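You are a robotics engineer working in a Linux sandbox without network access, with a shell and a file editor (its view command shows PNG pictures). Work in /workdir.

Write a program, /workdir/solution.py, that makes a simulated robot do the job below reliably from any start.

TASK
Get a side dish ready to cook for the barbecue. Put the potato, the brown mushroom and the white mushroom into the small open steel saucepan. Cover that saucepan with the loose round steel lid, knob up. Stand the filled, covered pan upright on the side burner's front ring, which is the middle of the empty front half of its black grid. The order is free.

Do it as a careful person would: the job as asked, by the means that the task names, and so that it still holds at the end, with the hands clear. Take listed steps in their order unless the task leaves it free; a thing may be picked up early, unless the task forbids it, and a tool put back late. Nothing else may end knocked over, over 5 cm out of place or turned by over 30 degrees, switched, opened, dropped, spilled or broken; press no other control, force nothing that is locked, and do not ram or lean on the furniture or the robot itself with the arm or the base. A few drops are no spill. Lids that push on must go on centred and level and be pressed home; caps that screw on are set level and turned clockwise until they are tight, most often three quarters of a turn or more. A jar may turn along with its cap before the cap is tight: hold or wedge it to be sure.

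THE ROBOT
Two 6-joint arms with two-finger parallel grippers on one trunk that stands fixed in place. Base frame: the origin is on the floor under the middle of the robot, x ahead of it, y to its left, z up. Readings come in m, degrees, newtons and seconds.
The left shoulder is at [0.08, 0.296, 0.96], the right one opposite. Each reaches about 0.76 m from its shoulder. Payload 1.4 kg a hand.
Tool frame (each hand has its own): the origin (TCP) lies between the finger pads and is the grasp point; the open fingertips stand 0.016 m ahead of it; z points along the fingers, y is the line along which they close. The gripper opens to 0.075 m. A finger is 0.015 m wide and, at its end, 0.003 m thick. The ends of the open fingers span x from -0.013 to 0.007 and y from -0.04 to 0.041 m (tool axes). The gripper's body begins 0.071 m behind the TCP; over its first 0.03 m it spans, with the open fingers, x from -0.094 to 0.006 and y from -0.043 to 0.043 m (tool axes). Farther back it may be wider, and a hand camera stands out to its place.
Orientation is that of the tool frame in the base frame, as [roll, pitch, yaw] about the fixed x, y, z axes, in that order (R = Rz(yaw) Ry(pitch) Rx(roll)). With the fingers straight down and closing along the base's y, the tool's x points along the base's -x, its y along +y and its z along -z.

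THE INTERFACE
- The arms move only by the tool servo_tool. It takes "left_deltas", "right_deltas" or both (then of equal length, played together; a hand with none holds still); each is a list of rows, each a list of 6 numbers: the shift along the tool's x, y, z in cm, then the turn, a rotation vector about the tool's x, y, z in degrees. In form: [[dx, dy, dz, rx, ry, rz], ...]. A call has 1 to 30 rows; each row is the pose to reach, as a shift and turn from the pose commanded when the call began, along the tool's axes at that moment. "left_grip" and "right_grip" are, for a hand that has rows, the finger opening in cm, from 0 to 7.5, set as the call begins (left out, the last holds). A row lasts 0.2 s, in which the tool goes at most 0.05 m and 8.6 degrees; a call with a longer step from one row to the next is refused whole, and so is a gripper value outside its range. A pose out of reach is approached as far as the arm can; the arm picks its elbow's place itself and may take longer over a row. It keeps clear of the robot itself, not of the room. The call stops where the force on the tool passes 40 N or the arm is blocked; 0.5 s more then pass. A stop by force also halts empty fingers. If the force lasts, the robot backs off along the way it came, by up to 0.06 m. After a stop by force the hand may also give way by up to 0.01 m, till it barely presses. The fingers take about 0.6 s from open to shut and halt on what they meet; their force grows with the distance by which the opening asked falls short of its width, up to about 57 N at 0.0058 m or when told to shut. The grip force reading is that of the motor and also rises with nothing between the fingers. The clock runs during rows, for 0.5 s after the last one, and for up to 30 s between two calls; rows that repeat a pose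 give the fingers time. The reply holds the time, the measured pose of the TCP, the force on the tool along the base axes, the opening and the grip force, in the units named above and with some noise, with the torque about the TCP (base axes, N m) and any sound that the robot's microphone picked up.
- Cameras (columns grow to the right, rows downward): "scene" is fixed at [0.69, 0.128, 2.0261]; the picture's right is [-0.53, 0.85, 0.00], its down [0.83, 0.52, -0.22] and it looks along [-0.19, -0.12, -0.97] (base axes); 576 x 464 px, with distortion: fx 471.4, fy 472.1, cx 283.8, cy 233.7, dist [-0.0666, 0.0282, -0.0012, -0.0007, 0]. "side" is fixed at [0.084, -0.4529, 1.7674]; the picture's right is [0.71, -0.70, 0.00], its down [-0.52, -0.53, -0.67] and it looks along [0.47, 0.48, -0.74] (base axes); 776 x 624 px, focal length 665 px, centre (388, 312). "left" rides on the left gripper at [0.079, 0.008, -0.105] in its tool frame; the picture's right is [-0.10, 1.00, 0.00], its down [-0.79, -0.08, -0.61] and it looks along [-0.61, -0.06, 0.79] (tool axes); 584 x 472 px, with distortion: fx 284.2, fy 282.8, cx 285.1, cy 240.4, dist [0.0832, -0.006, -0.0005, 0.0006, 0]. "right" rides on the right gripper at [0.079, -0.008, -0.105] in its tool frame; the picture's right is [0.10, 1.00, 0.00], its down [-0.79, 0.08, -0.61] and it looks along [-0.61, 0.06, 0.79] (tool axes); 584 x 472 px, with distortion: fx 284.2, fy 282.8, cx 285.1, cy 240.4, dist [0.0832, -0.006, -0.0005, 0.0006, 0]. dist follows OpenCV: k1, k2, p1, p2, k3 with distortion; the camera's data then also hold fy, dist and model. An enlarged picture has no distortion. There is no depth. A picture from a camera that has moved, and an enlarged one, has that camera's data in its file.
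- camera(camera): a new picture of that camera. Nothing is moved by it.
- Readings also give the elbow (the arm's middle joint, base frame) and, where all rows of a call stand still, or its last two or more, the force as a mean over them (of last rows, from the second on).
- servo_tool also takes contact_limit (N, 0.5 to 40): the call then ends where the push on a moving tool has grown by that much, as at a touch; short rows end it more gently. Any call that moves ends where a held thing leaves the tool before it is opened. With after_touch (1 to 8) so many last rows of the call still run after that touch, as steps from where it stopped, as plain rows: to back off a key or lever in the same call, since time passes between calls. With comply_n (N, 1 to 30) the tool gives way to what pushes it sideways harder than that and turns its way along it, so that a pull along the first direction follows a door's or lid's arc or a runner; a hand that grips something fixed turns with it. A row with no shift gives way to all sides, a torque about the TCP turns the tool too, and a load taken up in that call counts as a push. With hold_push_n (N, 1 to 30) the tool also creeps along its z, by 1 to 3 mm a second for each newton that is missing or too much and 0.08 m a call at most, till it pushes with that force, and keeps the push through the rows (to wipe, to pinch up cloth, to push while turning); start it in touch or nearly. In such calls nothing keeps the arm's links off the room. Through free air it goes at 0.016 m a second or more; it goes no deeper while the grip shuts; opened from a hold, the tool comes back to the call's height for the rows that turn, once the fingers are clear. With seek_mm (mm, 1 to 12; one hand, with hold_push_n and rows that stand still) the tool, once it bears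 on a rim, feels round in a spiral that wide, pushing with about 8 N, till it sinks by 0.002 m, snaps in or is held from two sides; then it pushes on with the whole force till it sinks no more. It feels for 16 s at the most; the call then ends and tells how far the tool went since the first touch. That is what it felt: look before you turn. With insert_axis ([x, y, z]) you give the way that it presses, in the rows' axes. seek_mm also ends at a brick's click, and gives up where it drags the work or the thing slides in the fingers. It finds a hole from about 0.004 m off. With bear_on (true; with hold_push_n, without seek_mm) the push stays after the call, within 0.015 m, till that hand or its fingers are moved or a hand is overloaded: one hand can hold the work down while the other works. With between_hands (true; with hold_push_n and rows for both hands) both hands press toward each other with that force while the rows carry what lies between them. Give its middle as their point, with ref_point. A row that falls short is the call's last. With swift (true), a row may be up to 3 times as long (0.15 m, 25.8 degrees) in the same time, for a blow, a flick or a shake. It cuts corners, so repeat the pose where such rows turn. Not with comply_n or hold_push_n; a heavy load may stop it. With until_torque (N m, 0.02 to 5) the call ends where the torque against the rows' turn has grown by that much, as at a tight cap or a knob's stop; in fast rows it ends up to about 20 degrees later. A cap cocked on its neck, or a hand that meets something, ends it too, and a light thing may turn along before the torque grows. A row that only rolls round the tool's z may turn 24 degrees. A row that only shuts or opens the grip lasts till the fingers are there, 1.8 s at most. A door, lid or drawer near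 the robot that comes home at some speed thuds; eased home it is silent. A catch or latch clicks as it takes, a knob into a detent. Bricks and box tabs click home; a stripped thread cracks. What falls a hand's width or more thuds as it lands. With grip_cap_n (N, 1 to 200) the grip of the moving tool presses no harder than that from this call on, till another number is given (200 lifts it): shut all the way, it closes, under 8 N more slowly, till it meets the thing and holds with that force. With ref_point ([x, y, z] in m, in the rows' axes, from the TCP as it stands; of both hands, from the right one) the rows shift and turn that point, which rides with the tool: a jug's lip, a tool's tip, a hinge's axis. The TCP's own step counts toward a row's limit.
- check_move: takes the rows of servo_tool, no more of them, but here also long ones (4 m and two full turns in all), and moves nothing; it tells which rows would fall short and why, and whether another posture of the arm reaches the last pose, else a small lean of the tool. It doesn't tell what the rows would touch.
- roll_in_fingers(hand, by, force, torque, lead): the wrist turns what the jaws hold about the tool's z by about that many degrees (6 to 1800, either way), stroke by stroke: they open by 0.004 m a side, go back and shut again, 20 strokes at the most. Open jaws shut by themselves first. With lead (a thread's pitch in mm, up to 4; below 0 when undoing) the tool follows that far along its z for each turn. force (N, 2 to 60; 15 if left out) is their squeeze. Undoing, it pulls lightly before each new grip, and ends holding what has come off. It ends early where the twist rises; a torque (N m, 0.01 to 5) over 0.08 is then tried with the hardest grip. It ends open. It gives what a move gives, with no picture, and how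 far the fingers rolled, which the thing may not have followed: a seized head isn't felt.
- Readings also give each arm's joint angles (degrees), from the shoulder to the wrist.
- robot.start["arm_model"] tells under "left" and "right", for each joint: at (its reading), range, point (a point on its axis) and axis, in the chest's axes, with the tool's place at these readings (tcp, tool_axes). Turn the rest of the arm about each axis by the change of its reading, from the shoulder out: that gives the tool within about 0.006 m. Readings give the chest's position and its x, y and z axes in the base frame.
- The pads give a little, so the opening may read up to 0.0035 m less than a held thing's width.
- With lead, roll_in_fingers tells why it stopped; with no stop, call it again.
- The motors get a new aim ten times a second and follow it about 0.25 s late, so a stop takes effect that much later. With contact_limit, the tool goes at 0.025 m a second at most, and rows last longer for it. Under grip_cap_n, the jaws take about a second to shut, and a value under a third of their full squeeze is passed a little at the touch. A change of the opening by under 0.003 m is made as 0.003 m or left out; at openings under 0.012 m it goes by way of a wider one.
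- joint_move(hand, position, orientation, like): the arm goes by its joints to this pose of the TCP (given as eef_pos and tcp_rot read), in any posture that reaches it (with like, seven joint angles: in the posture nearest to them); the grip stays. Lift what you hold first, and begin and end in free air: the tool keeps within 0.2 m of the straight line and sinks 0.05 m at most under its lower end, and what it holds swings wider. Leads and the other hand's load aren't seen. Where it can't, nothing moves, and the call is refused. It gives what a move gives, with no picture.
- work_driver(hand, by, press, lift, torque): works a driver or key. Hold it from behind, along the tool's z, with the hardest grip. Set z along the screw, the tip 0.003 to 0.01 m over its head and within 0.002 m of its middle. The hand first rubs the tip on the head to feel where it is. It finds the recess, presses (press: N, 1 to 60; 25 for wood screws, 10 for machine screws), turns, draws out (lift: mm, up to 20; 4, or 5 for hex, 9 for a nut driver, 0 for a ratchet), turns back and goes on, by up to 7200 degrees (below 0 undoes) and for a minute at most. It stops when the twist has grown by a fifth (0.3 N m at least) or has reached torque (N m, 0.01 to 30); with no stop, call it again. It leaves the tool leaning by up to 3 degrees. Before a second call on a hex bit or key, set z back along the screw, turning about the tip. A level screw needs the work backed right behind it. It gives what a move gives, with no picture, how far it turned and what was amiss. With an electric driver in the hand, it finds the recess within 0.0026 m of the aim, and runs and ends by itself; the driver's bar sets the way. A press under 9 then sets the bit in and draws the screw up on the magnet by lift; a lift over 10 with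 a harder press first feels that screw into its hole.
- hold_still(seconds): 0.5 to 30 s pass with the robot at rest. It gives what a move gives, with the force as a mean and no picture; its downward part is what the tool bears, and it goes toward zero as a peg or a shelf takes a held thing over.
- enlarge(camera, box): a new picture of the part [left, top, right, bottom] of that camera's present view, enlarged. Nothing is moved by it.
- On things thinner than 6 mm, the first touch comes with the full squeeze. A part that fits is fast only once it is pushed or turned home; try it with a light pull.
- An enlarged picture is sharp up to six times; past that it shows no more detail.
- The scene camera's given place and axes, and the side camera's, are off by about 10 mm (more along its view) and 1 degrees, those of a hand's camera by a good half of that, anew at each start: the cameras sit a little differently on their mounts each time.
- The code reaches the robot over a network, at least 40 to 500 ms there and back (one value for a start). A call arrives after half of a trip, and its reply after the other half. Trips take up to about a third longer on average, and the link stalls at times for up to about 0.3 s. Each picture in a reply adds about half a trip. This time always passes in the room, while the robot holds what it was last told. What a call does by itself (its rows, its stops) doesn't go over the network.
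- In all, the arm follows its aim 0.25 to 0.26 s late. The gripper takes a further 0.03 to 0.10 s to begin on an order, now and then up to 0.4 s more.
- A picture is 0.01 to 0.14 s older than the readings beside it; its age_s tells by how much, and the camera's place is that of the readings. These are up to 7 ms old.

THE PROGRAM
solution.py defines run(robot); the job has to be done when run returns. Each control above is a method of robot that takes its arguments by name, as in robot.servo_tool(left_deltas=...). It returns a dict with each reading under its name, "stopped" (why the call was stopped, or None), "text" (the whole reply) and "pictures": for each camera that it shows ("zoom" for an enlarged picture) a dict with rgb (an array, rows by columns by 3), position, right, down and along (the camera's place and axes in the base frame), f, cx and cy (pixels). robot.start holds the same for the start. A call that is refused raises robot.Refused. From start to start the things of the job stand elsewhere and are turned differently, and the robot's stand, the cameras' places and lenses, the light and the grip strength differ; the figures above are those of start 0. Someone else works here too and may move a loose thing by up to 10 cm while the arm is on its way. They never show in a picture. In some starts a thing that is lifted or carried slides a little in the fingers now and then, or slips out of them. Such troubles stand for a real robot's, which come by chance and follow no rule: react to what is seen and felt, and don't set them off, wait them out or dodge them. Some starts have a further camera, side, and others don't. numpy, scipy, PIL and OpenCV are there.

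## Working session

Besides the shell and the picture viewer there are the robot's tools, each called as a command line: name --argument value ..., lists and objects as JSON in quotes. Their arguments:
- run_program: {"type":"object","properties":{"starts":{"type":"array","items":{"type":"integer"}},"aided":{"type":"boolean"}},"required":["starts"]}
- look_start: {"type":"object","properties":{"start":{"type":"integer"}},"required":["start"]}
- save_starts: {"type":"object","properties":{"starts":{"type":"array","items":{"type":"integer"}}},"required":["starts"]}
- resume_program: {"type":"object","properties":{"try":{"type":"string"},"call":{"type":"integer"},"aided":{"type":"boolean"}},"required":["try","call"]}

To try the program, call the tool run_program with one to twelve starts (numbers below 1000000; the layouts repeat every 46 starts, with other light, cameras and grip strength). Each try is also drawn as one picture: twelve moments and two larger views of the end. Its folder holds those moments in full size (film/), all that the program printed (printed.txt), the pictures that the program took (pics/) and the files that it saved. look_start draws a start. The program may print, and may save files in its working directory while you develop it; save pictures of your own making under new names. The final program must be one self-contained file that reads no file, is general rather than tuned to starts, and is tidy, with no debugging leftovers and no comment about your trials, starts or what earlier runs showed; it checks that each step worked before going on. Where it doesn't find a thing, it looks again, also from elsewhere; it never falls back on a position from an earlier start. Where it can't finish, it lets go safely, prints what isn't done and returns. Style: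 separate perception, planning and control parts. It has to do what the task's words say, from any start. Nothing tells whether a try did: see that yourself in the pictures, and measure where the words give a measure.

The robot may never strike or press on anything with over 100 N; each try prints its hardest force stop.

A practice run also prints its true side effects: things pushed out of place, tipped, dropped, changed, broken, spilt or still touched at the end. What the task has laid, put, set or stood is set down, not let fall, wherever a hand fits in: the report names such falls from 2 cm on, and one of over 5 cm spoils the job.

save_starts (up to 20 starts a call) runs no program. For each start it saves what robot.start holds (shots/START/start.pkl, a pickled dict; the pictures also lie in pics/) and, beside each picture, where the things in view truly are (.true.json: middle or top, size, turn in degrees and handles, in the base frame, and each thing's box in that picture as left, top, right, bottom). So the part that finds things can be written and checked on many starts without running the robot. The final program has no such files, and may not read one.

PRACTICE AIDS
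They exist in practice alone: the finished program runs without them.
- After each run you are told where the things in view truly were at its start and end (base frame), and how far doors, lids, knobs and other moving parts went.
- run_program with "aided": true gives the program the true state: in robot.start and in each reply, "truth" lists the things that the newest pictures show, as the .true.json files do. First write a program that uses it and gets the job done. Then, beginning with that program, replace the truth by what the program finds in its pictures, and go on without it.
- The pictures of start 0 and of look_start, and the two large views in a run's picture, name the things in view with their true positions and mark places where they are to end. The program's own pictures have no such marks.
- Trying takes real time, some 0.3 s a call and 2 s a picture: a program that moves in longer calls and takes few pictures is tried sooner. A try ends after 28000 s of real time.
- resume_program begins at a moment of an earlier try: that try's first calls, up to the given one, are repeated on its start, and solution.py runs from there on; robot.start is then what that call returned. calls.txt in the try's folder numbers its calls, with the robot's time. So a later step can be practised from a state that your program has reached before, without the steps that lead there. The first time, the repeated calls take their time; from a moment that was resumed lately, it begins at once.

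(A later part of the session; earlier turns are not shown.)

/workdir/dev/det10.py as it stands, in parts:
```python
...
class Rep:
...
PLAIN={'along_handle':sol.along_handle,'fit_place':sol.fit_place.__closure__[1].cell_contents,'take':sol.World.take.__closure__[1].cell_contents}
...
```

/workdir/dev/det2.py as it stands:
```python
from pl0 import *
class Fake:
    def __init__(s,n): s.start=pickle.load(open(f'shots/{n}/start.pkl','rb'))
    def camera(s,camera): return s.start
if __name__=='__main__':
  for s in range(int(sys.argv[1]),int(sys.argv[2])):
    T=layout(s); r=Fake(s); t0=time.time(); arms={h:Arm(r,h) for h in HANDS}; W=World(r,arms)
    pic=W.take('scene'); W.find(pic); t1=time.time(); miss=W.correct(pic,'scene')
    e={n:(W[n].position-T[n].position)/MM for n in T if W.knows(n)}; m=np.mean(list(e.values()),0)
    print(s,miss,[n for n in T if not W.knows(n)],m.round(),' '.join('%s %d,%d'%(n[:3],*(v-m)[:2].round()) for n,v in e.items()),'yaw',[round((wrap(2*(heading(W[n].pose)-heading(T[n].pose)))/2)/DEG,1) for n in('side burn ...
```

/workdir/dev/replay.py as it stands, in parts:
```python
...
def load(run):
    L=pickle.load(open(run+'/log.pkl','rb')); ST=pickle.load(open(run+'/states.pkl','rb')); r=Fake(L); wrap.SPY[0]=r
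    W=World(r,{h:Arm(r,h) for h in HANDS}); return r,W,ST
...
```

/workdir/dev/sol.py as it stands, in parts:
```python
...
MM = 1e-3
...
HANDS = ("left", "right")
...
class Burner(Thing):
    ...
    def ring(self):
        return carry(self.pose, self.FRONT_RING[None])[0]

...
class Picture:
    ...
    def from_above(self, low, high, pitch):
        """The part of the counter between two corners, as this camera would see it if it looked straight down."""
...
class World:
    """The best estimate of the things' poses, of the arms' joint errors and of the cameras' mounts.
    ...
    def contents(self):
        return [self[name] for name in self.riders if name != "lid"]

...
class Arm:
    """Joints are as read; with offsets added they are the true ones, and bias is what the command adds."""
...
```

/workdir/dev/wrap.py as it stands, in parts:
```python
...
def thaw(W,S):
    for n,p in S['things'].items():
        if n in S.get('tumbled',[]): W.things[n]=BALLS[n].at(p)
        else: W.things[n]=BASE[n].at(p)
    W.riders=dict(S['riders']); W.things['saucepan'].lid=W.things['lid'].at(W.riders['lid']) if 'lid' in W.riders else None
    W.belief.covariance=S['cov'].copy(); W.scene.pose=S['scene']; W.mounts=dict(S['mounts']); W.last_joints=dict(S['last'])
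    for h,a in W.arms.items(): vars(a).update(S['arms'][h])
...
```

run_program --starts '[94,6,100,120,47,78,77,79,80,81,116,111]' --aided true

```text
start 94: the program ran to its end; ended at 562 s after 290 calls; force stops 0; side effects: none; picture: runs/070_start94/film.png
truly, at the start (base frame, m): mushroom middle [0.488, 0.118, 0.942], turned -45.0 degrees; small saucepan middle [0.441, -0.013, 0.986], turned -167.0 degrees; mushroom middle [0.566, 0.136, 0.942], turned -45.0 degrees; potato middle [0.557, -0.134, 0.946], turned -45.0 degrees; small saucepan lid middle [0.667, -0.237, 0.939], turned -138.0 degrees; front ring top [0.528, 0.368, 0.948], turned -77.0 degrees; side burner igniter button middle [0.355, 0.353, 0.828], slid to -0.0 (shut 0.0, open 0.005); rear ring knob middle [0.355, 0.289, 0.766], turned to 0.0 degrees (shut 0.0, open 180.0); front ring knob middle [0.327, 0.41, 0.761], turned to 0.0 degrees (shut 0.0, open 180.0); side burner drip tray middle [0.533, 0.379, 0.65], slid to 0.0 (shut 0.0, open 0.36); pan support middle [0.696, 0.417, 0.911], turned -77.0 degrees
truly, at the end (base frame, m): mushroom middle [0.528, 0.327, 0.972], turned -45.0 degrees; small saucepan middle [0.443, 0.348, 1.014], turned -168.0 degrees; mushroom middle [0.569, 0.353, 0.973], turned -64.0 degrees; potato middle [0.53, 0.39, 0.978], turned 29.0 degrees; small saucepan lid middle [0.532, 0.368, 1.054], turned -80.0 degrees; front ring top [0.528, 0.368, 0.948], turned -77.0 degrees; side burner igniter button middle [0.355, 0.353, 0.828], slid to -0.0 (shut 0.0, open 0.005); rear ring knob middle [0.355, 0.289, 0.766], turned to 0.0 degrees (shut 0.0, open 180.0); front ring knob middle [0.327, 0.41, 0.761], turned to 0.0 degrees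 (shut 0.0, open 180.0)
truly, parts that move: side burner igniter button slides from 0 (shut) to 5 (open) mm: -0 at the start, -0 to -0 on the way, -0 at the end; rear ring knob turns from 0 (shut) to 180 (open) degrees: 0 at the start, 0 to 0 on the way, 0 at the end; front ring knob turns from 0 (shut) to 180 (open) degrees: 0 at the start, 0 to 0 on the way, 0 at the end; side burner drip tray slides from 0 (shut) to 360 (open) mm: 0 at the start, 0 to 0 on the way, 0 at the end
29 PLAN r P PotatoIntoPan 2
68 PLAN l B MushroomIntoPan 3
110 PLAN l W MushroomIntoPan 5
158 PLAN l S OnRing 0
200 PLAN r L ForOtherHand 1
250 PLAN l L OnPan 1
290 Done: the filled and covered saucepan stands on the front ring.
cpu 207 clock 560.9 calls 291

start 6: the program ran to its end; ended at 736 s after 347 calls; force stops 0; side effects: none; picture: runs/070_start6/film.png
truly, at the start (base frame, m): mushroom middle [0.453, 0.082, 0.942], turned -45.0 degrees; small saucepan middle [0.406, -0.049, 0.986], turned -167.0 degrees; mushroom middle [0.531, 0.1, 0.942], turned -45.0 degrees; potato middle [0.612, -0.161, 0.946], turned -120.0 degrees; small saucepan lid middle [0.68, -0.33, 0.939], turned 132.0 degrees; front ring top [0.493, 0.333, 0.948], turned -77.0 degrees; side burner igniter button middle [0.319, 0.318, 0.828], slid to -0.0 (shut 0.0, open 0.005); front ring knob middle [0.292, 0.375, 0.761], turned to 0.0 degrees (shut 0.0, open 180.0); rear ring knob middle [0.32, 0.254, 0.766], turned to 0.0 degrees (shut 0.0, open 180.0); pan support middle [0.661, 0.382, 0.911], turned -77.0 degrees
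truly, at the end (base frame, m): mushroom middle [0.507, 0.366, 0.973], turned 13.0 degrees; small saucepan middle [0.45, 0.323, 1.014], turned -166.0 degrees; mushroom middle [0.5, 0.328, 0.998], turned -34.0 degrees; potato middle [0.56, 0.342, 0.978], turned -132.0 degrees; small saucepan lid middle [0.545, 0.338, 1.055], turned 144.0 degrees; front ring top [0.493, 0.333, 0.948], turned -77.0 degrees; front ring knob middle [0.292, 0.375, 0.761], turned to 0.0 degrees (shut 0.0, open 180.0); pan support middle [0.661, 0.382, 0.911], turned -77.0 degrees
truly, parts that move: side burner igniter button slides from 0 (shut) to 5 (open) mm: -0 at the start, -0 to -0 on the way, -0 at the end; front ring knob turns from 0 (shut) to 180 (open) degrees: 0 at the start, 0 to 0 on the way, 0 at the end; rear ring knob turns from 0 (shut) to 180 (open) degrees: 0 at the start, 0 to 0 on the way, 0 at the end; side burner drip tray slides from 0 (shut) to 360 (open) mm: 0 at the start, 0 to 0 on the way, 0 at the end
11 PLAN r P PotatoIntoPan 1
46 PLAN r B MushroomIntoPan 7
92 PLAN l W MushroomIntoPan 7
139 PLAN l S OnRing 0
180 PLAN r L ForOtherHand 1
197 STOP stopped in row 10 (right hand): the held thing left the tool; the commanded pose is now the measured one
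198 Trouble: the right arm was stopped.
204 PLAN r L ForOtherHand 1
223 STOP stopped in row 18 (right hand): the held thing left the tool; the commanded pose is now the measured one
224 Trouble: the right arm was stopped.
230 PLAN r L ForOtherHand 1
248 STOP stopped in row 8 (right hand): the held thing left the tool; the commanded pose is now the measured one
249 Trouble: the right arm was stopped.
255 PLAN r L ForOtherHand 1
305 PLAN l L OnPan 1
347 Done: the filled and covered saucepan stands on the front ring.
cpu 307 clock 735.0 calls 348

start 100: the program ran to its end; ended at 596 s after 302 calls; force stops 0; side effects: none; picture: runs/070_start100/film.png
truly, at the start (base frame, m): mushroom middle [0.524, 0.011, 0.942], turned -45.0 degrees; small saucepan middle [0.477, -0.12, 0.986], turned -167.0 degrees; mushroom middle [0.602, 0.029, 0.942], turned -45.0 degrees; potato middle [0.592, -0.24, 0.946], turned -45.0 degrees; small saucepan lid middle [0.745, -0.331, 0.939], turned -67.0 degrees; front ring top [0.563, 0.262, 0.948], turned -77.0 degrees; side burner igniter button middle [0.39, 0.247, 0.828], slid to -0.0 (shut 0.0, open 0.005); front ring knob middle [0.362, 0.304, 0.761], turned to 0.0 degrees (shut 0.0, open 180.0); rear ring knob middle [0.39, 0.183, 0.766], turned to 0.0 degrees (shut 0.0, open 180.0); side burner drip tray middle [0.568, 0.273, 0.65], slid to 0.0 (shut 0.0, open 0.36); right igniter button middle [0.168, 0.668, 0.822], slid to -0.0 (shut 0.0, open 0.005); pan support middle [0.732, 0.311, 0.911], turned -77.0 degrees
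truly, at the end (base frame, m): mushroom middle [0.557, 0.229, 0.972], turned 43.0 degrees; small saucepan middle [0.561, 0.176, 1.014], turned -90.0 degrees; mushroom middle [0.597, 0.264, 0.972], turned 29.0 degrees; potato middle [0.556, 0.292, 0.978], turned 44.0 degrees; small saucepan lid middle [0.559, 0.259, 1.055], turned 4.0 degrees; front ring top [0.563, 0.262, 0.948], turned -77.0 degrees; side burner igniter button middle [0.39, 0.247, 0.828], slid to -0.0 (shut 0.0, open 0.005); front ring knob middle [0.362, 0.304, 0.761], turned to 0.0 degrees (shut 0.0, open 180.0); rear ring knob middle [0.39, 0.183, 0.766], turned to 0.0 degrees (shut 0.0, open 180.0)
truly, parts that move: side burner igniter button slides from 0 (shut) to 5 (open) mm: -0 at the start, -0 to -0 on the way, -0 at the end; front ring knob turns from 0 (shut) to 180 (open) degrees: 0 at the start, 0 to 0 on the way, 0 at the end; rear ring knob turns from 0 (shut) to 180 (open) degrees: 0 at the start, 0 to 0 on the way, 0 at the end; side burner drip tray slides from 0 (shut) to 360 (open) mm: 0 at the start, 0 to 0 on the way, 0 at the end; right igniter button slides from 0 (shut) to 5 (open) mm: -0 at the start, -0 to -0 on the way, -0 at the end
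12 PLAN r P PotatoIntoPan 1
59 PLAN r B MushroomIntoPan 8
113 PLAN l W MushroomIntoPan 9
165 PLAN l S OnRing 4
205 PLAN r L ForOtherHand 4
253 PLAN l L OnPan 5
302 Done: the filled and covered saucepan stands on the front ring.
cpu 246 clock 595.1 calls 303

start 120: the program ran to its end; ended at 517 s after 277 calls; force stops 0; side effects: none; picture: runs/070_start120/film.png
truly, at the start (base frame, m): mushroom middle [0.453, 0.082, 0.942], turned -45.0 degrees; small saucepan middle [0.406, -0.049, 0.986], turned -167.0 degrees; mushroom middle [0.531, 0.1, 0.942], turned -45.0 degrees; potato middle [0.521, -0.169, 0.946], turned -45.0 degrees; small saucepan lid middle [0.624, -0.3, 0.939], turned 141.0 degrees; front ring top [0.493, 0.333, 0.948], turned -77.0 degrees; side burner igniter button middle [0.319, 0.318, 0.828], slid to -0.0 (shut 0.0, open 0.005); front ring knob middle [0.292, 0.375, 0.761], turned to 0.0 degrees (shut 0.0, open 180.0); rear ring knob middle [0.32, 0.254, 0.766], turned to 0.0 degrees (shut 0.0, open 180.0); pan support middle [0.661, 0.382, 0.911], turned -77.0 degrees
truly, at the end (base frame, m): mushroom middle [0.485, 0.288, 0.975], turned -38.0 degrees; small saucepan middle [0.398, 0.313, 1.014], turned -170.0 degrees; mushroom middle [0.449, 0.32, 0.972], turned -54.0 degrees; potato middle [0.507, 0.337, 0.978], turned -36.0 degrees; small saucepan lid middle [0.485, 0.327, 1.054], turned 157.0 degrees; front ring top [0.493, 0.333, 0.948], turned -77.0 degrees; rear ring knob middle [0.32, 0.254, 0.766], turned to 0.0 degrees (shut 0.0, open 180.0); pan support middle [0.661, 0.382, 0.911], turned -77.0 degrees
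truly, parts that move: side burner igniter button slides from 0 (shut) to 5 (open) mm: -0 at the start, -0 to -0 on the way, -0 at the end; front ring knob turns from 0 (shut) to 180 (open) degrees: 0 at the start, 0 to 0 on the way, 0 at the end; rear ring knob turns from 0 (shut) to 180 (open) degrees: 0 at the start, 0 to 0 on the way, 0 at the end; side burner drip tray slides from 0 (shut) to 360 (open) mm: 0 at the start, 0 to 0 on the way, 0 at the end
11 PLAN r P PotatoIntoPan 2
50 PLAN l B MushroomIntoPan 3
101 PLAN l W MushroomIntoPan 7
148 PLAN l S OnRing 0
187 PLAN r L ForOtherHand 1
234 PLAN l L OnPan 1
277 Done: the filled and covered saucepan stands on the front ring.
cpu 199 clock 516.3 calls 278

start 47: the program ran to its end; ended at 461 s after 236 calls; force stops 0; side effects: none; picture: runs/070_start47/film.png
truly, at the start (base frame, m): mushroom middle [0.578, 0.038, 0.942], turned -90.0 degrees; small saucepan middle [0.453, -0.022, 0.986], turned 148.0 degrees; mushroom middle [0.646, -0.005, 0.942], turned -90.0 degrees; potato middle [0.464, -0.236, 0.946], turned 5.0 degrees; small saucepan lid middle [0.529, -0.397, 0.939], turned -68.0 degrees; front ring top [0.783, 0.187, 0.948], turned -122.0 degrees; side burner igniter button middle [0.651, 0.299, 0.828], slid to -0.0 (shut 0.0, open 0.005); rear ring knob middle [0.606, 0.253, 0.766], turned to 0.0 degrees (shut 0.0, open 180.0)
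truly, at the end (base frame, m): mushroom middle [0.815, 0.172, 0.972], turned -39.0 degrees; small saucepan middle [0.694, 0.183, 1.014], turned -179.0 degrees; mushroom middle [0.763, 0.152, 0.972], turned -64.0 degrees; potato middle [0.78, 0.208, 0.978], turned 28.0 degrees; small saucepan lid middle [0.783, 0.187, 1.054], turned -34.0 degrees; front ring top [0.783, 0.187, 0.948], turned -122.0 degrees
truly, parts that move: side burner igniter button slides from 0 (shut) to 5 (open) mm: -0 at the start, -0 to -0 on the way, -0 at the end; rear ring knob turns from 0 (shut) to 180 (open) degrees: 0 at the start, 0 to 0 on the way, 0 at the end; front ring knob turns from 0 (shut) to 180 (open) degrees: 0 at the start, 0 to 0 on the way, 0 at the end; side burner drip tray slides from 0 (shut) to 360 (open) mm: 0 at the start, 0 to 0 on the way, 0 at the end
10 PLAN r P PotatoIntoPan 1
53 PLAN l B MushroomIntoPan 4
104 PLAN l W MushroomIntoPan 10
155 PLAN r L OnPan 1
194 PLAN l S OnRing 9
236 Done: the filled and covered saucepan stands on the front ring.
cpu 171 clock 460.0 calls 237

start 78: the program ran to its end; ended at 630 s after 238 calls; force stops 0; side effects: none; picture: runs/070_start78/film.png
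truly, at the start (base frame, m): mushroom middle [0.578, 0.038, 0.942], turned -90.0 degrees; small saucepan middle [0.453, -0.022, 0.986], turned 148.0 degrees; mushroom middle [0.646, -0.005, 0.942], turned -90.0 degrees; potato middle [0.449, -0.188, 0.946], turned -90.0 degrees; small saucepan lid middle [0.52, -0.366, 0.939], turned 40.0 degrees; front ring top [0.783, 0.187, 0.948], turned -122.0 degrees; side burner igniter button middle [0.651, 0.299, 0.828], slid to -0.0 (shut 0.0, open 0.005); rear ring knob middle [0.606, 0.253, 0.766], turned to 0.0 degrees (shut 0.0, open 180.0)
truly, at the end (base frame, m): mushroom middle [0.78, 0.146, 0.973], turned -64.0 degrees; small saucepan middle [0.692, 0.184, 1.014], turned -179.0 degrees; mushroom middle [0.742, 0.188, 0.972], turned -36.0 degrees; potato middle [0.806, 0.191, 0.978], turned -44.0 degrees; small saucepan lid middle [0.784, 0.186, 1.054], turned 72.0 degrees; front ring top [0.783, 0.187, 0.948], turned -122.0 degrees
truly, parts that move: side burner igniter button slides from 0 (shut) to 5 (open) mm: -0 at the start, -0 to -0 on the way, -0 at the end; rear ring knob turns from 0 (shut) to 180 (open) degrees: 0 at the start, 0 to 0 on the way, 0 at the end; front ring knob turns from 0 (shut) to 180 (open) degrees: 0 at the start, 0 to 0 on the way, 0 at the end; side burner drip tray slides from 0 (shut) to 360 (open) mm: 0 at the start, 0 to 0 on the way, 0 at the end
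10 PLAN l P PotatoIntoPan 4
56 PLAN l B MushroomIntoPan 7
100 PLAN l W MushroomIntoPan 11
150 PLAN r L OnPan 1
198 PLAN l S OnRing 9
238 Done: the filled and covered saucepan stands on the front ring.
cpu 218 clock 627.9 calls 239

start 77: the program ran to its end; ended at 563 s after 282 calls; force stops 0; side effects: none; picture: runs/070_start77/film.png
truly, at the start (base frame, m): mushroom middle [0.453, 0.082, 0.942], turned -45.0 degrees; small saucepan middle [0.406, -0.049, 0.986], turned -167.0 degrees; mushroom middle [0.531, 0.1, 0.942], turned -45.0 degrees; potato middle [0.521, -0.169, 0.946], turned -45.0 degrees; small saucepan lid middle [0.665, -0.294, 0.939], turned -96.0 degrees; front ring top [0.493, 0.333, 0.948], turned -77.0 degrees; side burner igniter button middle [0.319, 0.318, 0.828], slid to -0.0 (shut 0.0, open 0.005); front ring knob middle [0.292, 0.375, 0.761], turned to 0.0 degrees (shut 0.0, open 180.0); rear ring knob middle [0.32, 0.254, 0.766], turned to 0.0 degrees (shut 0.0, open 180.0); pan support middle [0.661, 0.382, 0.911], turned -77.0 degrees
truly, at the end (base frame, m): mushroom middle [0.463, 0.352, 0.972], turned -74.0 degrees; small saucepan middle [0.407, 0.313, 1.014], turned -167.0 degrees; mushroom middle [0.466, 0.309, 0.972], turned -55.0 degrees; potato middle [0.515, 0.336, 0.978], turned 84.0 degrees; small saucepan lid middle [0.493, 0.332, 1.054], turned -60.0 degrees; front ring top [0.493, 0.333, 0.948], turned -77.0 degrees; rear ring knob middle [0.32, 0.254, 0.766], turned to 0.0 degrees (shut 0.0, open 180.0); front ring knob middle [0.292, 0.375, 0.761], turned to 0.0 degrees (shut 0.0, open 180.0); pan support middle [0.661, 0.382, 0.911], turned -77.0 degrees
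truly, parts that move: side burner igniter button slides from 0 (shut) to 5 (open) mm: -0 at the start, -0 to -0 on the way, -0 at the end; front ring knob turns from 0 (shut) to 180 (open) degrees: 0 at the start, 0 to 0 on the way, 0 at the end; rear ring knob turns from 0 (shut) to 180 (open) degrees: 0 at the start, 0 to 0 on the way, 0 at the end
11 PLAN r P PotatoIntoPan 2
51 PLAN l W MushroomIntoPan 5
96 PLAN l B MushroomIntoPan 8
140 PLAN l S OnRing 0
183 PLAN r L ForOtherHand 1
233 PLAN l L OnPan 1
282 Done: the filled and covered saucepan stands on the front ring.
cpu 241 clock 562.6 calls 283

start 79: the program ran to its end; ended at 670 s after 296 calls; force stops 0; side effects: none; picture: runs/070_start79/film.png
truly, at the start (base frame, m): mushroom middle [0.524, 0.011, 0.942], turned -45.0 degrees; small saucepan middle [0.477, -0.12, 0.986], turned -167.0 degrees; mushroom middle [0.602, 0.029, 0.942], turned -45.0 degrees; potato middle [0.592, -0.24, 0.946], turned -45.0 degrees; small saucepan lid middle [0.73, -0.358, 0.939], turned -93.0 degrees; front ring top [0.563, 0.262, 0.948], turned -77.0 degrees; side burner igniter button middle [0.39, 0.247, 0.828], slid to -0.0 (shut 0.0, open 0.005); front ring knob middle [0.362, 0.304, 0.761], turned to 0.0 degrees (shut 0.0, open 180.0); rear ring knob middle [0.39, 0.183, 0.766], turned to 0.0 degrees (shut 0.0, open 180.0); side burner drip tray middle [0.568, 0.273, 0.65], slid to 0.0 (shut 0.0, open 0.36); right igniter button middle [0.168, 0.668, 0.822], slid to -0.0 (shut 0.0, open 0.005); pan support middle [0.732, 0.311, 0.911], turned -77.0 degrees
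truly, at the end (base frame, m): mushroom middle [0.533, 0.248, 0.972], turned 4.0 degrees; small saucepan middle [0.486, 0.216, 1.014], turned -142.0 degrees; mushroom middle [0.58, 0.24, 0.972], turned -5.0 degrees; potato middle [0.57, 0.292, 0.978], turned -1.0 degrees; small saucepan lid middle [0.561, 0.271, 1.054], turned -59.0 degrees; front ring top [0.563, 0.262, 0.948], turned -77.0 degrees; front ring knob middle [0.362, 0.304, 0.761], turned to 0.0 degrees (shut 0.0, open 180.0); rear ring knob middle [0.39, 0.183, 0.766], turned to 0.0 degrees (shut 0.0, open 180.0)
truly, parts that move: side burner igniter button slides from 0 (shut) to 5 (open) mm: -0 at the start, -0 to -0 on the way, -0 at the end; front ring knob turns from 0 (shut) to 180 (open) degrees: 0 at the start, 0 to 0 on the way, 0 at the end; rear ring knob turns from 0 (shut) to 180 (open) degrees: 0 at the start, 0 to 0 on the way, 0 at the end; side burner drip tray slides from 0 (shut) to 360 (open) mm: 0 at the start, 0 to 0 on the way, 0 at the end; right igniter button slides from 0 (shut) to 5 (open) mm: -0 at the start, -0 to -0 on the way, -0 at the end
12 PLAN r P PotatoIntoPan 2
56 PLAN r B MushroomIntoPan 10
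106 PLAN l W MushroomIntoPan 9
159 PLAN l S OnRing 2
200 PLAN r L ForOtherHand 2
248 PLAN l L OnPan 1
296 Done: the filled and covered saucepan stands on the front ring.
cpu 245 clock 668.8 calls 297

start 80: the program ran to its end; ended at 719 s after 344 calls; force stops 0; side effects: none; picture: runs/070_start80/film.png
truly, at the start (base frame, m): mushroom middle [0.524, 0.224, 0.942], turned -45.0 degrees; small saucepan middle [0.477, 0.093, 0.986], turned -167.0 degrees; mushroom middle [0.602, 0.242, 0.942], turned -45.0 degrees; potato middle [0.66, -0.071, 0.946], turned -95.0 degrees; small saucepan lid middle [0.767, -0.199, 0.939], turned 108.0 degrees; front ring top [0.563, 0.474, 0.948], turned -77.0 degrees; rear ring knob middle [0.39, 0.395, 0.766], turned to 0.0 degrees (shut 0.0, open 180.0); side burner igniter button middle [0.39, 0.46, 0.828], slid to -0.0 (shut 0.0, open 0.005); front ring knob middle [0.362, 0.516, 0.761], turned to 0.0 degrees (shut 0.0, open 180.0); side burner drip tray middle [0.568, 0.485, 0.65], slid to 0.0 (shut 0.0, open 0.36)
truly, at the end (base frame, m): mushroom middle [0.559, 0.518, 0.987], turned -54.0 degrees; small saucepan middle [0.478, 0.453, 1.014], turned -163.0 degrees; mushroom middle [0.525, 0.482, 0.975], turned -40.0 degrees; potato middle [0.587, 0.476, 0.978], turned -131.0 degrees; small saucepan lid middle [0.566, 0.478, 1.054], turned 106.0 degrees; front ring top [0.563, 0.474, 0.948], turned -77.0 degrees; rear ring knob middle [0.39, 0.395, 0.766], turned to 0.0 degrees (shut 0.0, open 180.0); front ring knob middle [0.362, 0.516, 0.761], turned to 0.0 degrees (shut 0.0, open 180.0)
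truly, parts that move: rear ring knob turns from 0 (shut) to 180 (open) degrees: 0 at the start, 0 to 0 on the way, 0 at the end; side burner igniter button slides from 0 (shut) to 5 (open) mm: -0 at the start, -0 to -0 on the way, -0 at the end; front ring knob turns from 0 (shut) to 180 (open) degrees: 0 at the start, 0 to 0 on the way, 0 at the end; side burner drip tray slides from 0 (shut) to 360 (open) mm: 0 at the start, 0 to 0 on the way, 0 at the end
12 PLAN r P PotatoIntoPan 13
53 PLAN r P PotatoIntoPan 11
97 PLAN l B MushroomIntoPan 6
138 PLAN l W MushroomIntoPan 7
185 PLAN l S OnRing 0
230 PLAN r L ForOtherHand 63
230 SLIDE 7,71,-90,-14 0.6
251 PLAN r L ForOtherHand 5
297 PLAN l L OnPan 1
344 Done: the filled and covered saucepan stands on the front ring.
cpu 315 clock 718.0 calls 345

start 81: the program ran to its end; ended at 601 s after 293 calls; force stops 0; side effects: none; picture: runs/070_start81/film.png
truly, at the start (base frame, m): mushroom middle [0.524, 0.153, 0.942], turned -45.0 degrees; small saucepan middle [0.477, 0.022, 0.986], turned -167.0 degrees; mushroom middle [0.602, 0.171, 0.942], turned -45.0 degrees; potato middle [0.633, -0.17, 0.946], turned -38.0 degrees; small saucepan lid middle [0.783, -0.283, 0.939], turned -63.0 degrees; front ring top [0.563, 0.403, 0.948], turned -77.0 degrees; side burner igniter button middle [0.39, 0.389, 0.828], slid to -0.0 (shut 0.0, open 0.005); rear ring knob middle [0.39, 0.325, 0.766], turned to 0.0 degrees (shut 0.0, open 180.0); front ring knob middle [0.362, 0.446, 0.761], turned to 0.0 degrees (shut 0.0, open 180.0); side burner drip tray middle [0.568, 0.415, 0.65], slid to 0.0 (shut 0.0, open 0.36)
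truly, at the end (base frame, m): mushroom middle [0.564, 0.448, 0.972], turned -44.0 degrees; small saucepan middle [0.479, 0.385, 1.014], turned -165.0 degrees; mushroom middle [0.528, 0.415, 0.972], turned -37.0 degrees; potato middle [0.591, 0.4, 0.978], turned 55.0 degrees; small saucepan lid middle [0.566, 0.41, 1.054], turned -64.0 degrees; front ring top [0.563, 0.403, 0.948], turned -77.0 degrees; side burner igniter button middle [0.39, 0.389, 0.828], slid to -0.0 (shut 0.0, open 0.005); rear ring knob middle [0.39, 0.325, 0.766], turned to 0.0 degrees (shut 0.0, open 180.0); front ring knob middle [0.362, 0.446, 0.761], turned to 0.0 degrees (shut 0.0, open 180.0)
truly, parts that move: side burner igniter button slides from 0 (shut) to 5 (open) mm: -0 at the start, -0 to -0 on the way, -0 at the end; rear ring knob turns from 0 (shut) to 180 (open) degrees: 0 at the start, 0 to 0 on the way, 0 at the end; front ring knob turns from 0 (shut) to 180 (open) degrees: 0 at the start, 0 to 0 on the way, 0 at the end; side burner drip tray slides from 0 (shut) to 360 (open) mm: 0 at the start, 0 to 0 on the way, 0 at the end
12 PLAN r P PotatoIntoPan 5
49 PLAN l W MushroomIntoPan 7
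90 PLAN l B MushroomIntoPan 13
139 PLAN l S OnRing 0
177 PLAN r L ForOtherHand 56
177 SLIDE -1,72,-90,0 0.1
203 PLAN r L ForOtherHand 1
253 PLAN l L OnPan 1
293 Done: the filled and covered saucepan stands on the front ring.
cpu 258 clock 600.8 calls 294

start 116: the program ran to its end; ended at 701 s after 320 calls; force stops 0; side effects: none; picture: runs/070_start116/film.png
truly, at the start (base frame, m): mushroom middle [0.524, 0.011, 0.942], turned -45.0 degrees; small saucepan middle [0.477, -0.12, 0.986], turned -167.0 degrees; mushroom middle [0.602, 0.029, 0.942], turned -45.0 degrees; potato middle [0.609, -0.316, 0.946], turned -42.0 degrees; small saucepan lid middle [0.773, -0.271, 0.939], turned -137.0 degrees; front ring top [0.563, 0.262, 0.948], turned -77.0 degrees; side burner igniter button middle [0.39, 0.247, 0.828], slid to -0.0 (shut 0.0, open 0.005); front ring knob middle [0.362, 0.304, 0.761], turned to 0.0 degrees (shut 0.0, open 180.0); rear ring knob middle [0.39, 0.183, 0.766], turned to 0.0 degrees (shut 0.0, open 180.0); side burner drip tray middle [0.568, 0.273, 0.65], slid to 0.0 (shut 0.0, open 0.36); right igniter button middle [0.168, 0.668, 0.822], slid to -0.0 (shut 0.0, open 0.005); pan support middle [0.732, 0.311, 0.911], turned -77.0 degrees
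truly, at the end (base frame, m): mushroom middle [0.534, 0.236, 0.972], turned 21.0 degrees; small saucepan middle [0.482, 0.22, 1.014], turned -151.0 degrees; mushroom middle [0.583, 0.229, 0.972], turned -11.0 degrees; potato middle [0.567, 0.284, 0.978], turned 5.0 degrees; small saucepan lid middle [0.565, 0.262, 1.054], turned -123.0 degrees; front ring top [0.563, 0.262, 0.948], turned -77.0 degrees; front ring knob middle [0.362, 0.304, 0.761], turned to 0.0 degrees (shut 0.0, open 180.0); rear ring knob middle [0.39, 0.183, 0.766], turned to 0.0 degrees (shut 0.0, open 180.0)
truly, parts that move: side burner igniter button slides from 0 (shut) to 5 (open) mm: -0 at the start, -0 to -0 on the way, -0 at the end; front ring knob turns from 0 (shut) to 180 (open) degrees: 0 at the start, 0 to 0 on the way, 0 at the end; rear ring knob turns from 0 (shut) to 180 (open) degrees: 0 at the start, 0 to 0 on the way, 0 at the end; side burner drip tray slides from 0 (shut) to 360 (open) mm: 0 at the start, 0 to 0 on the way, 0 at the end; right igniter button slides from 0 (shut) to 5 (open) mm: -0 at the start, -0 to -0 on the way, -0 at the end
12 PLAN r P PotatoIntoPan 2
50 PLAN r B MushroomIntoPan 9
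97 PLAN l W MushroomIntoPan 8
149 PLAN l S OnRing 2
190 PLAN r L ForOtherHand 38
190 SLIDE -12,72,-90,-1 0.1
212 PLAN r L ForOtherHand 1
249 REACH , 1.165]
right hand out of reach, approached as far as the arm can: row 1 (row 1: the arm can't take that pose from this posture; short by 0.0 m and 3
255 PLAN l L OnPan 1
284 Trouble: the saucepan is not where it was.
320 Done: the filled and covered saucepan stands on the front ring.
cpu 277 clock 700.2 calls 321

start 111: the program ran to its end; ended at 800 s after 354 calls; force stops 0; side effects: none; picture: runs/070_start111/film.png
truly, at the start (base frame, m): mushroom middle [0.559, 0.047, 0.942], turned -45.0 degrees; small saucepan middle [0.512, -0.084, 0.986], turned -167.0 degrees; mushroom middle [0.637, 0.065, 0.942], turned -45.0 degrees; potato middle [0.627, -0.204, 0.946], turned -45.0 degrees; small saucepan lid middle [0.792, -0.287, 0.939], turned -100.0 degrees; front ring top [0.599, 0.297, 0.948], turned -77.0 degrees; side burner igniter button middle [0.425, 0.283, 0.828], slid to -0.0 (shut 0.0, open 0.005); front ring knob middle [0.398, 0.34, 0.761], turned to 0.0 degrees (shut 0.0, open 180.0); rear ring knob middle [0.426, 0.219, 0.766], turned to 0.0 degrees (shut 0.0, open 180.0); side burner drip tray middle [0.604, 0.309, 0.65], slid to 0.0 (shut 0.0, open 0.36); right igniter button middle [0.204, 0.703, 0.822], slid to -0.0 (shut 0.0, open 0.005)
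truly, at the end (base frame, m): mushroom middle [0.58, 0.328, 0.972], turned 16.0 degrees; small saucepan middle [0.515, 0.261, 1.014], turned -155.0 degrees; mushroom middle [0.564, 0.284, 0.972], turned -35.0 degrees; potato middle [0.623, 0.289, 0.978], turned 65.0 degrees; small saucepan lid middle [0.598, 0.297, 1.054], turned -97.0 degrees; front ring top [0.599, 0.297, 0.948], turned -77.0 degrees; side burner igniter button middle [0.425, 0.283, 0.828], slid to -0.0 (shut 0.0, open 0.005); front ring knob middle [0.398, 0.34, 0.761], turned to 0.0 degrees (shut 0.0, open 180.0); rear ring knob middle [0.426, 0.219, 0.766], turned to 0.0 degrees (shut 0.0, open 180.0)
truly, parts that move: side burner igniter button slides from 0 (shut) to 5 (open) mm: -0 at the start, -0 to -0 on the way, -0 at the end; front ring knob turns from 0 (shut) to 180 (open) degrees: 0 at the start, 0 to 0 on the way, 0 at the end; rear ring knob turns from 0 (shut) to 180 (open) degrees: 0 at the start, 0 to 0 on the way, 0 at the end; side burner drip tray slides from 0 (shut) to 360 (open) mm: 0 at the start, 0 to 0 on the way, 0 at the end; right igniter button slides from 0 (shut) to 5 (open) mm: -0 at the start, -0 to -0 on the way, -0 at the end
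12 PLAN r P PotatoIntoPan 8
57 PLAN r P PotatoIntoPan 4
93 PLAN r B MushroomIntoPan 8
139 PLAN l W MushroomIntoPan 13
192 PLAN l S OnRing 1
234 PLAN r L ForOtherHand 67
234 SLIDE -2,71,-90,-17 0.6
256 PLAN r L ForOtherHand 2
305 PLAN l L OnPan 1
354 Done: the filled and covered saucepan stands on the front ring.
cpu 316 clock 798.4 calls 355
```

```bash
cd /workdir && cat > dev/judge.py <<'EOF'
"""End state of logged aided runs: pan from ring, lid from pan, contents."""
import sys,pickle,numpy as np
for r in sys.argv[1:]:
    L=pickle.load(open(r+'/log.pkl','rb')); last={}
    for _,_,o in L:
        T=o.get('truth',[]); 
        for n in set(t['name'] for t in T): last[n]=[t for t in T if t['name']==n]
    p=last['small saucepan'][0]; y=np.radians(p['yaw']); c=np.array(p['centre'][:2])-.093*np.array([np.cos(y),np.sin(y)])
    l=last['small saucepan lid'][0]; f=lambda v:'%d,%d'%tuple(np.round(v*1e3))
    print(r[5:].replace('start',''),'pan-ring',f(c-last['front ring'][0]['top'][:2]),'tilt',p['tilt'],'| lid-pan',f(l['centre'][:2]-c),'tilt',l['tilt'],'z %.1f'%(l['centre'][2]*1e3),'| tops',[round((t['foot_top_z'][1]-p['foot_top_z'][0])*1e3) for n in('potato','mushroom') for t in last[n]])
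EOF
python3 dev/judge.py runs/069_* runs/070_*; grep -v -E "replan|way |fingers|settle" runs/070_start6/dbg.txt | head -24 | cut -c1-170;  awk '$1>=180 && $1<=275' runs/070_start6/dbg.txt | grep -v -E "replan|way |cand" | cut -c1-170
```

```text
069_58 pan-ring 2,5 tilt 0 | lid-pan -1,-3 tilt 0 z 1054.0 | tops [57, 61, 56]
069_67 pan-ring 3,1 tilt 0 | lid-pan -6,3 tilt 1 z 1054.0 | tops [57, 58, 62]
069_70 pan-ring 0,10 tilt 0 | lid-pan -2,-3 tilt 0 z 1054.0 | tops [57, 70, 62]
069_8 pan-ring 4,0 tilt 0 | lid-pan 0,-3 tilt 0 z 1054.0 | tops [57, 58, 56]
070_100 pan-ring -2,7 tilt 0 | lid-pan -2,-10 tilt 3 z 1055.0 | tops [57, 64, 64]
070_111 pan-ring 0,3 tilt 0 | lid-pan -1,-3 tilt 0 z 1054.0 | tops [57, 61, 60]
070_116 pan-ring 0,3 tilt 0 | lid-pan 2,-3 tilt 0 z 1054.0 | tops [57, 61, 59]
070_120 pan-ring -3,-4 tilt 0 | lid-pan -5,-2 tilt 0 z 1054.0 | tops [57, 64, 60]
070_47 pan-ring 4,-2 tilt 0 | lid-pan -4,2 tilt 0 z 1054.0 | tops [57, 60, 66]
070_6 pan-ring 47,12 tilt 0 | lid-pan 5,-7 tilt 3 z 1055.0 | tops [58, 51, 82]
070_77 pan-ring 5,1 tilt 0 | lid-pan -5,-2 tilt 0 z 1054.0 | tops [57, 61, 64]
070_78 pan-ring 2,-1 tilt 0 | lid-pan -1,0 tilt 0 z 1054.0 | tops [57, 62, 66]
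070_79 pan-ring -4,11 tilt 0 | lid-pan 2,-2 tilt 0 z 1054.0 | tops [57, 61, 65]
070_80 pan-ring 4,6 tilt 0 | lid-pan -1,-2 tilt 0 z 1054.0 | tops [57, 79, 61]
070_81 pan-ring 6,6 tilt 0 | lid-pan -3,1 tilt 0 z 1054.0 | tops [57, 57, 60]
070_94 pan-ring 6,-1 tilt 0 | lid-pan -2,1 tilt 0 z 1054.0 | tops [57, 59, 60]
8    cand G 0.84 694,376,948 y12
8    cand G 0.82 649,366,948 y12
8    cand S 0.58 478,-35,920 y-172
8    cand S 0.56 478,-35,920 y178
8    cand S 0.59 669,-328,920 y-176
8    cand S 0.52 669,-328,920 y-169
8    cand S 0.46 468,152,920 y99
8    cand S 0.45 467,152,920 y99
8    cand S 0.35 443,147,920 y92
8    cand S 0.37 446,147,920 y90
8    cand S 0.43 645,190,920 y103
8    cand S 0.45 645,190,920 y103
8    cand S 0.44 523,164,920 y102
8    cand S 0.30 524,164,920 y-149
8    cand L 0.58 453,-27,920 y0
8    cand L 0.80 659,-346,920 y0
8    cand L 0.41 582,345,948 y0
8    cand P 0.93 593,-171,946 y55
8    cand P 0.30 422,55,946 y44
8    cand P 0.33 415,86,946 y149
8    cand B 0.84 437,71,946 y0
8    cand B 0.52 580,-190,946 y0
8    cand B 0.34 610,-159,946 y0
8    cand W 0.93 514,89,946 y0
180   look s G70/107(0,0,0) S73/86(1,-2,0) 
180 SURVEY est  pan 524,341,947 y-166 | L 147,-668,-27 | P 23,3,27 | B -7,41,48 | W -31,-17,49 | ring -2,5,0
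180 SURVEY true pan 540,345,948 y-166 | M -33,21,25 top51 t171 | M -40,-17,50 top82 t22 | P 20,-3,30 top58 t1 | L 140,-675,-9 top11 t0 | ring -47,-12,0
180 PLAN r L ForOtherHand 1
180   row 21,54,0 -2,4 [0.81 0.01 0.   0.57 0.   6.19 0.   0.  ]
181   fingers (np.float64(0.0504),) -> 0.0508
183   look r L91/76(-3,6,-7) 
184   look s L90/85(0,0,-1) 
186   settle 4,-3,-2,0,-1,0 -> 0,-1,-2,0,0,0
187   look r L86/69(-1,0,1) 
188   look s L92/74(0,0,0) 
190   settle 0,4,0,0,0,0 -> 0,0,0,0,0,0
191   look r L70/62(0,3,1) 
193   settle -2,1,-3,0,1,0 -> -1,0,0,0,0,0
194   look r L71/54(0,1,0) 
194   settle -1,1,0,0,0,0 -> -1,1,0,0,0,0
195   fingers (0, 200.0) -> 0.0267
196   look r L72/38(0,0,0) 
197 STOP stopped in row 10 (right hand): the held thing left the tool; the commanded pose is now the measured one
198 Trouble: the right arm was stopped.
198 RECOVER
199 LETGO L fall 61
200   fingers (np.float64(0.0504),) -> 0.0508
203   look s G76/123(0,0,0) S77/98(0,0,0) L3/85(0,0,0) WEAK L
203   look s G76/123(0,0,0) S77/98(-1,0,0) 
203   look s L78/86(-14,-56,1) 
204   look s G72/109(0,0,0) S74/85(1,-1,0) 
204 SURVEY est  pan 523,343,947 y-166 | L 146,-656,-27 | P 22,4,27 | B -8,42,48 | W -32,-17,49 | ring -2,6,0
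204 SURVEY true pan 540,345,948 y-166 | M -33,21,25 top51 t171 | M -40,-17,50 top82 t22 | P 20,-3,30 top58 t1 | L 136,-664,-9 top11 t0 | ring -47,-12,0
204 PLAN r L ForOtherHand 1
204   row -26,54,1 -2,4 [ 0.69  0.01  0.01  0.57  0.   -5.86  0.    0.01]
205   fingers (np.float64(0.0504),) -> 0.0508
207   look r L91/77(1,0,-1) 
208   look s L88/86(0,0,-1) 
212   settle 3,2,-1,0,-1,0 -> 0,-1,0,0,0,0
213   look r L92/67(-1,0,0) 
214   look s L86/69(0,0,0) 
216   settle 2,-4,3,0,0,0 -> -1,-1,-1,0,0,0
217   look r L80/61(0,-3,0) 
219   settle 0,-1,-2,0,0,0 -> 0,0,-1,0,0,0
220   look r L77/55(0,0,-1) 
220   settle 0,-1,-2,0,0,0 -> 0,-1,-2,0,0,0
221   fingers (0, 200.0) -> 0.027
222   look r L74/39(0,0,0) 
223 STOP stopped in row 18 (right hand): the held thing left the tool; the commanded pose is now the measured one
224 Trouble: the right arm was stopped.
224 RECOVER
225 LETGO L fall 48
226   fingers (np.float64(0.0504),) -> 0.0508
229   look s G76/123(0,0,0) S81/98(0,0,0) L13/86(0,0,0) WEAK L
229   look s G76/123(0,0,0) S81/98(-1,0,0) 
229   look s L79/86(13,-57,0) 
230   look s G72/109(0,0,0) S73/85(1,0,0) 
230 SURVEY est  pan 522,345,947 y-166 | L 113,-478,-28 | P 21,4,27 | B -9,42,48 | W -33,-16,49 | ring -3,6,0
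230 SURVEY true pan 540,345,948 y-166 | M -33,21,25 top51 t171 | M -40,-17,50 top82 t22 | P 20,-3,30 top58 t1 | L 105,-487,-9 top11 t0 | ring -47,-12,0
230 PLAN r L ForOtherHand 1
230   row -14,53,1 -2,4 [ 0.24 -0.03  0.02  0.57  0.   -5.36  0.    0.11]
231   fingers (np.float64(0.0504),) -> 0.0508
233   look r L86/79(2,4,1) 
234   look s L86/85(1,0,-1) 
236   settle 3,3,-2,0,-1,0 -> 1,1,0,0,0,0
237   look r L89/68(-1,0,0) 
238   look s L87/71(0,0,0) 
241   settle 2,-2,0,0,1,0 -> -1,-1,-1,0,0,0
242   look r L78/61(0,-3,0) 
243   settle 1,-1,0,0,0,1 -> 1,-1,0,0,0,1
244   look r L75/53(0,0,0) 
245   settle 2,-1,-1,0,0,1 -> -1,0,-1,0,0,0
246   fingers (0, 200.0) -> 0.027
247   look r L75/39(0,0,0) 
248 STOP stopped in row 8 (right hand): the held thing left the tool; the commanded pose is now the measured one
249 Trouble: the right arm was stopped.
249 RECOVER
250 LETGO L fall 77
251   fingers (np.float64(0.0504),) -> 0.0499
254   look s G76/123(0,0,0) S81/98(0,0,0) L5/85(0,0,0) WEAK L
254   look s G76/123(0,0,0) S81/98(-1,0,0) 
254   look s L79/86(0,-32,0) 
255   look s G72/109(0,0,0) S74/85(1,0,0) 
255 SURVEY est  pan 522,346,947 y-166 | L 110,-479,-28 | P 20,4,27 | B -10,42,48 | W -35,-16,49 | ring -3,6,0
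255 SURVEY true pan 540,345,948 y-166 | M -33,21,25 top51 t171 | M -40,-17,50 top82 t22 | P 20,-3,30 top58 t1 | L 102,-488,-9 top11 t0 | ring -47,-12,0
255 PLAN r L ForOtherHand 1
255   row 4,53,1 -2,4 [ 0.4  -0.03  0.    0.57  0.    0.44  0.    0.01]
256   fingers (np.float64(0.0504),) -> 0.0499
258   look r L86/79(1,2,0) 
259   look s L88/86(0,0,-1) 
262   settle 2,3,-3,0,0,0 -> 0,0,0,0,0,0
263   look r L92/67(-1,1,0) 
264   look s L93/69(0,0,0) 
268   settle 2,-2,1,0,0,0 -> -2,-1,-2,0,0,0
269   look r L83/61(0,-2,0) 
273   settle 2,1,2,0,0,0 -> -1,-2,1,0,0,0
274   look r L76/53(0,2,-1) 
274   settle -1,0,0,0,0,0 -> -1,0,0,0,0,0
275   fingers (0, 200.0) -> 0.027
```

```bash
cd /workdir && cat > dev/g1.py <<'EOF'
from det10 import *
def load(key,k=None):
    L=pickle.load(open(key+'/log.pkl','rb')); ST=pickle.load(open(key+'/states.pkl','rb'))
    k=k or min(k for k in ST if L[k][0]=='camera' and L[k][1]['camera']=='scene')
    r=Rep(L[0][2],L[k][2]); W=World(r,{h:Arm(r,h) for h in HANDS}); thaw(W,ST[k]); return W,PLAIN['take'](W,'scene'),L[k][2]['truth']
if __name__=='__main__':
    ims=[]
    for key in sys.argv[1:]:
        W,pic,T=load(key); ring=np.array([t['top'] for t in T if t['name']=='front ring'][0])
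        v=pic.from_above(ring[:2]-[.3,.3],ring[:2]+[.5,.3],1.25*MM); im=(255*(v.rgb[...,::-1]/255.)**.6).astype(np.uint8).copy(); im[v.hidden>0]=(im[v.hidden>0]*.7+[50,0,0]).astype(np.uint8); ims.append(im)
    while len(ims)%2: ims.append(ims[0]*0)
    cv2.imwrite('/tmp/v.png',np.vstack([np.hstack([i[:478,:638] for i in ims[k:k+2]]) for k in range(0,len(ims),2)]))
EOF
python3 dev/g1.py runs/070_start6 runs/070_start94 runs/070_start80 runs/070_start47
```

```text
(no output)
```

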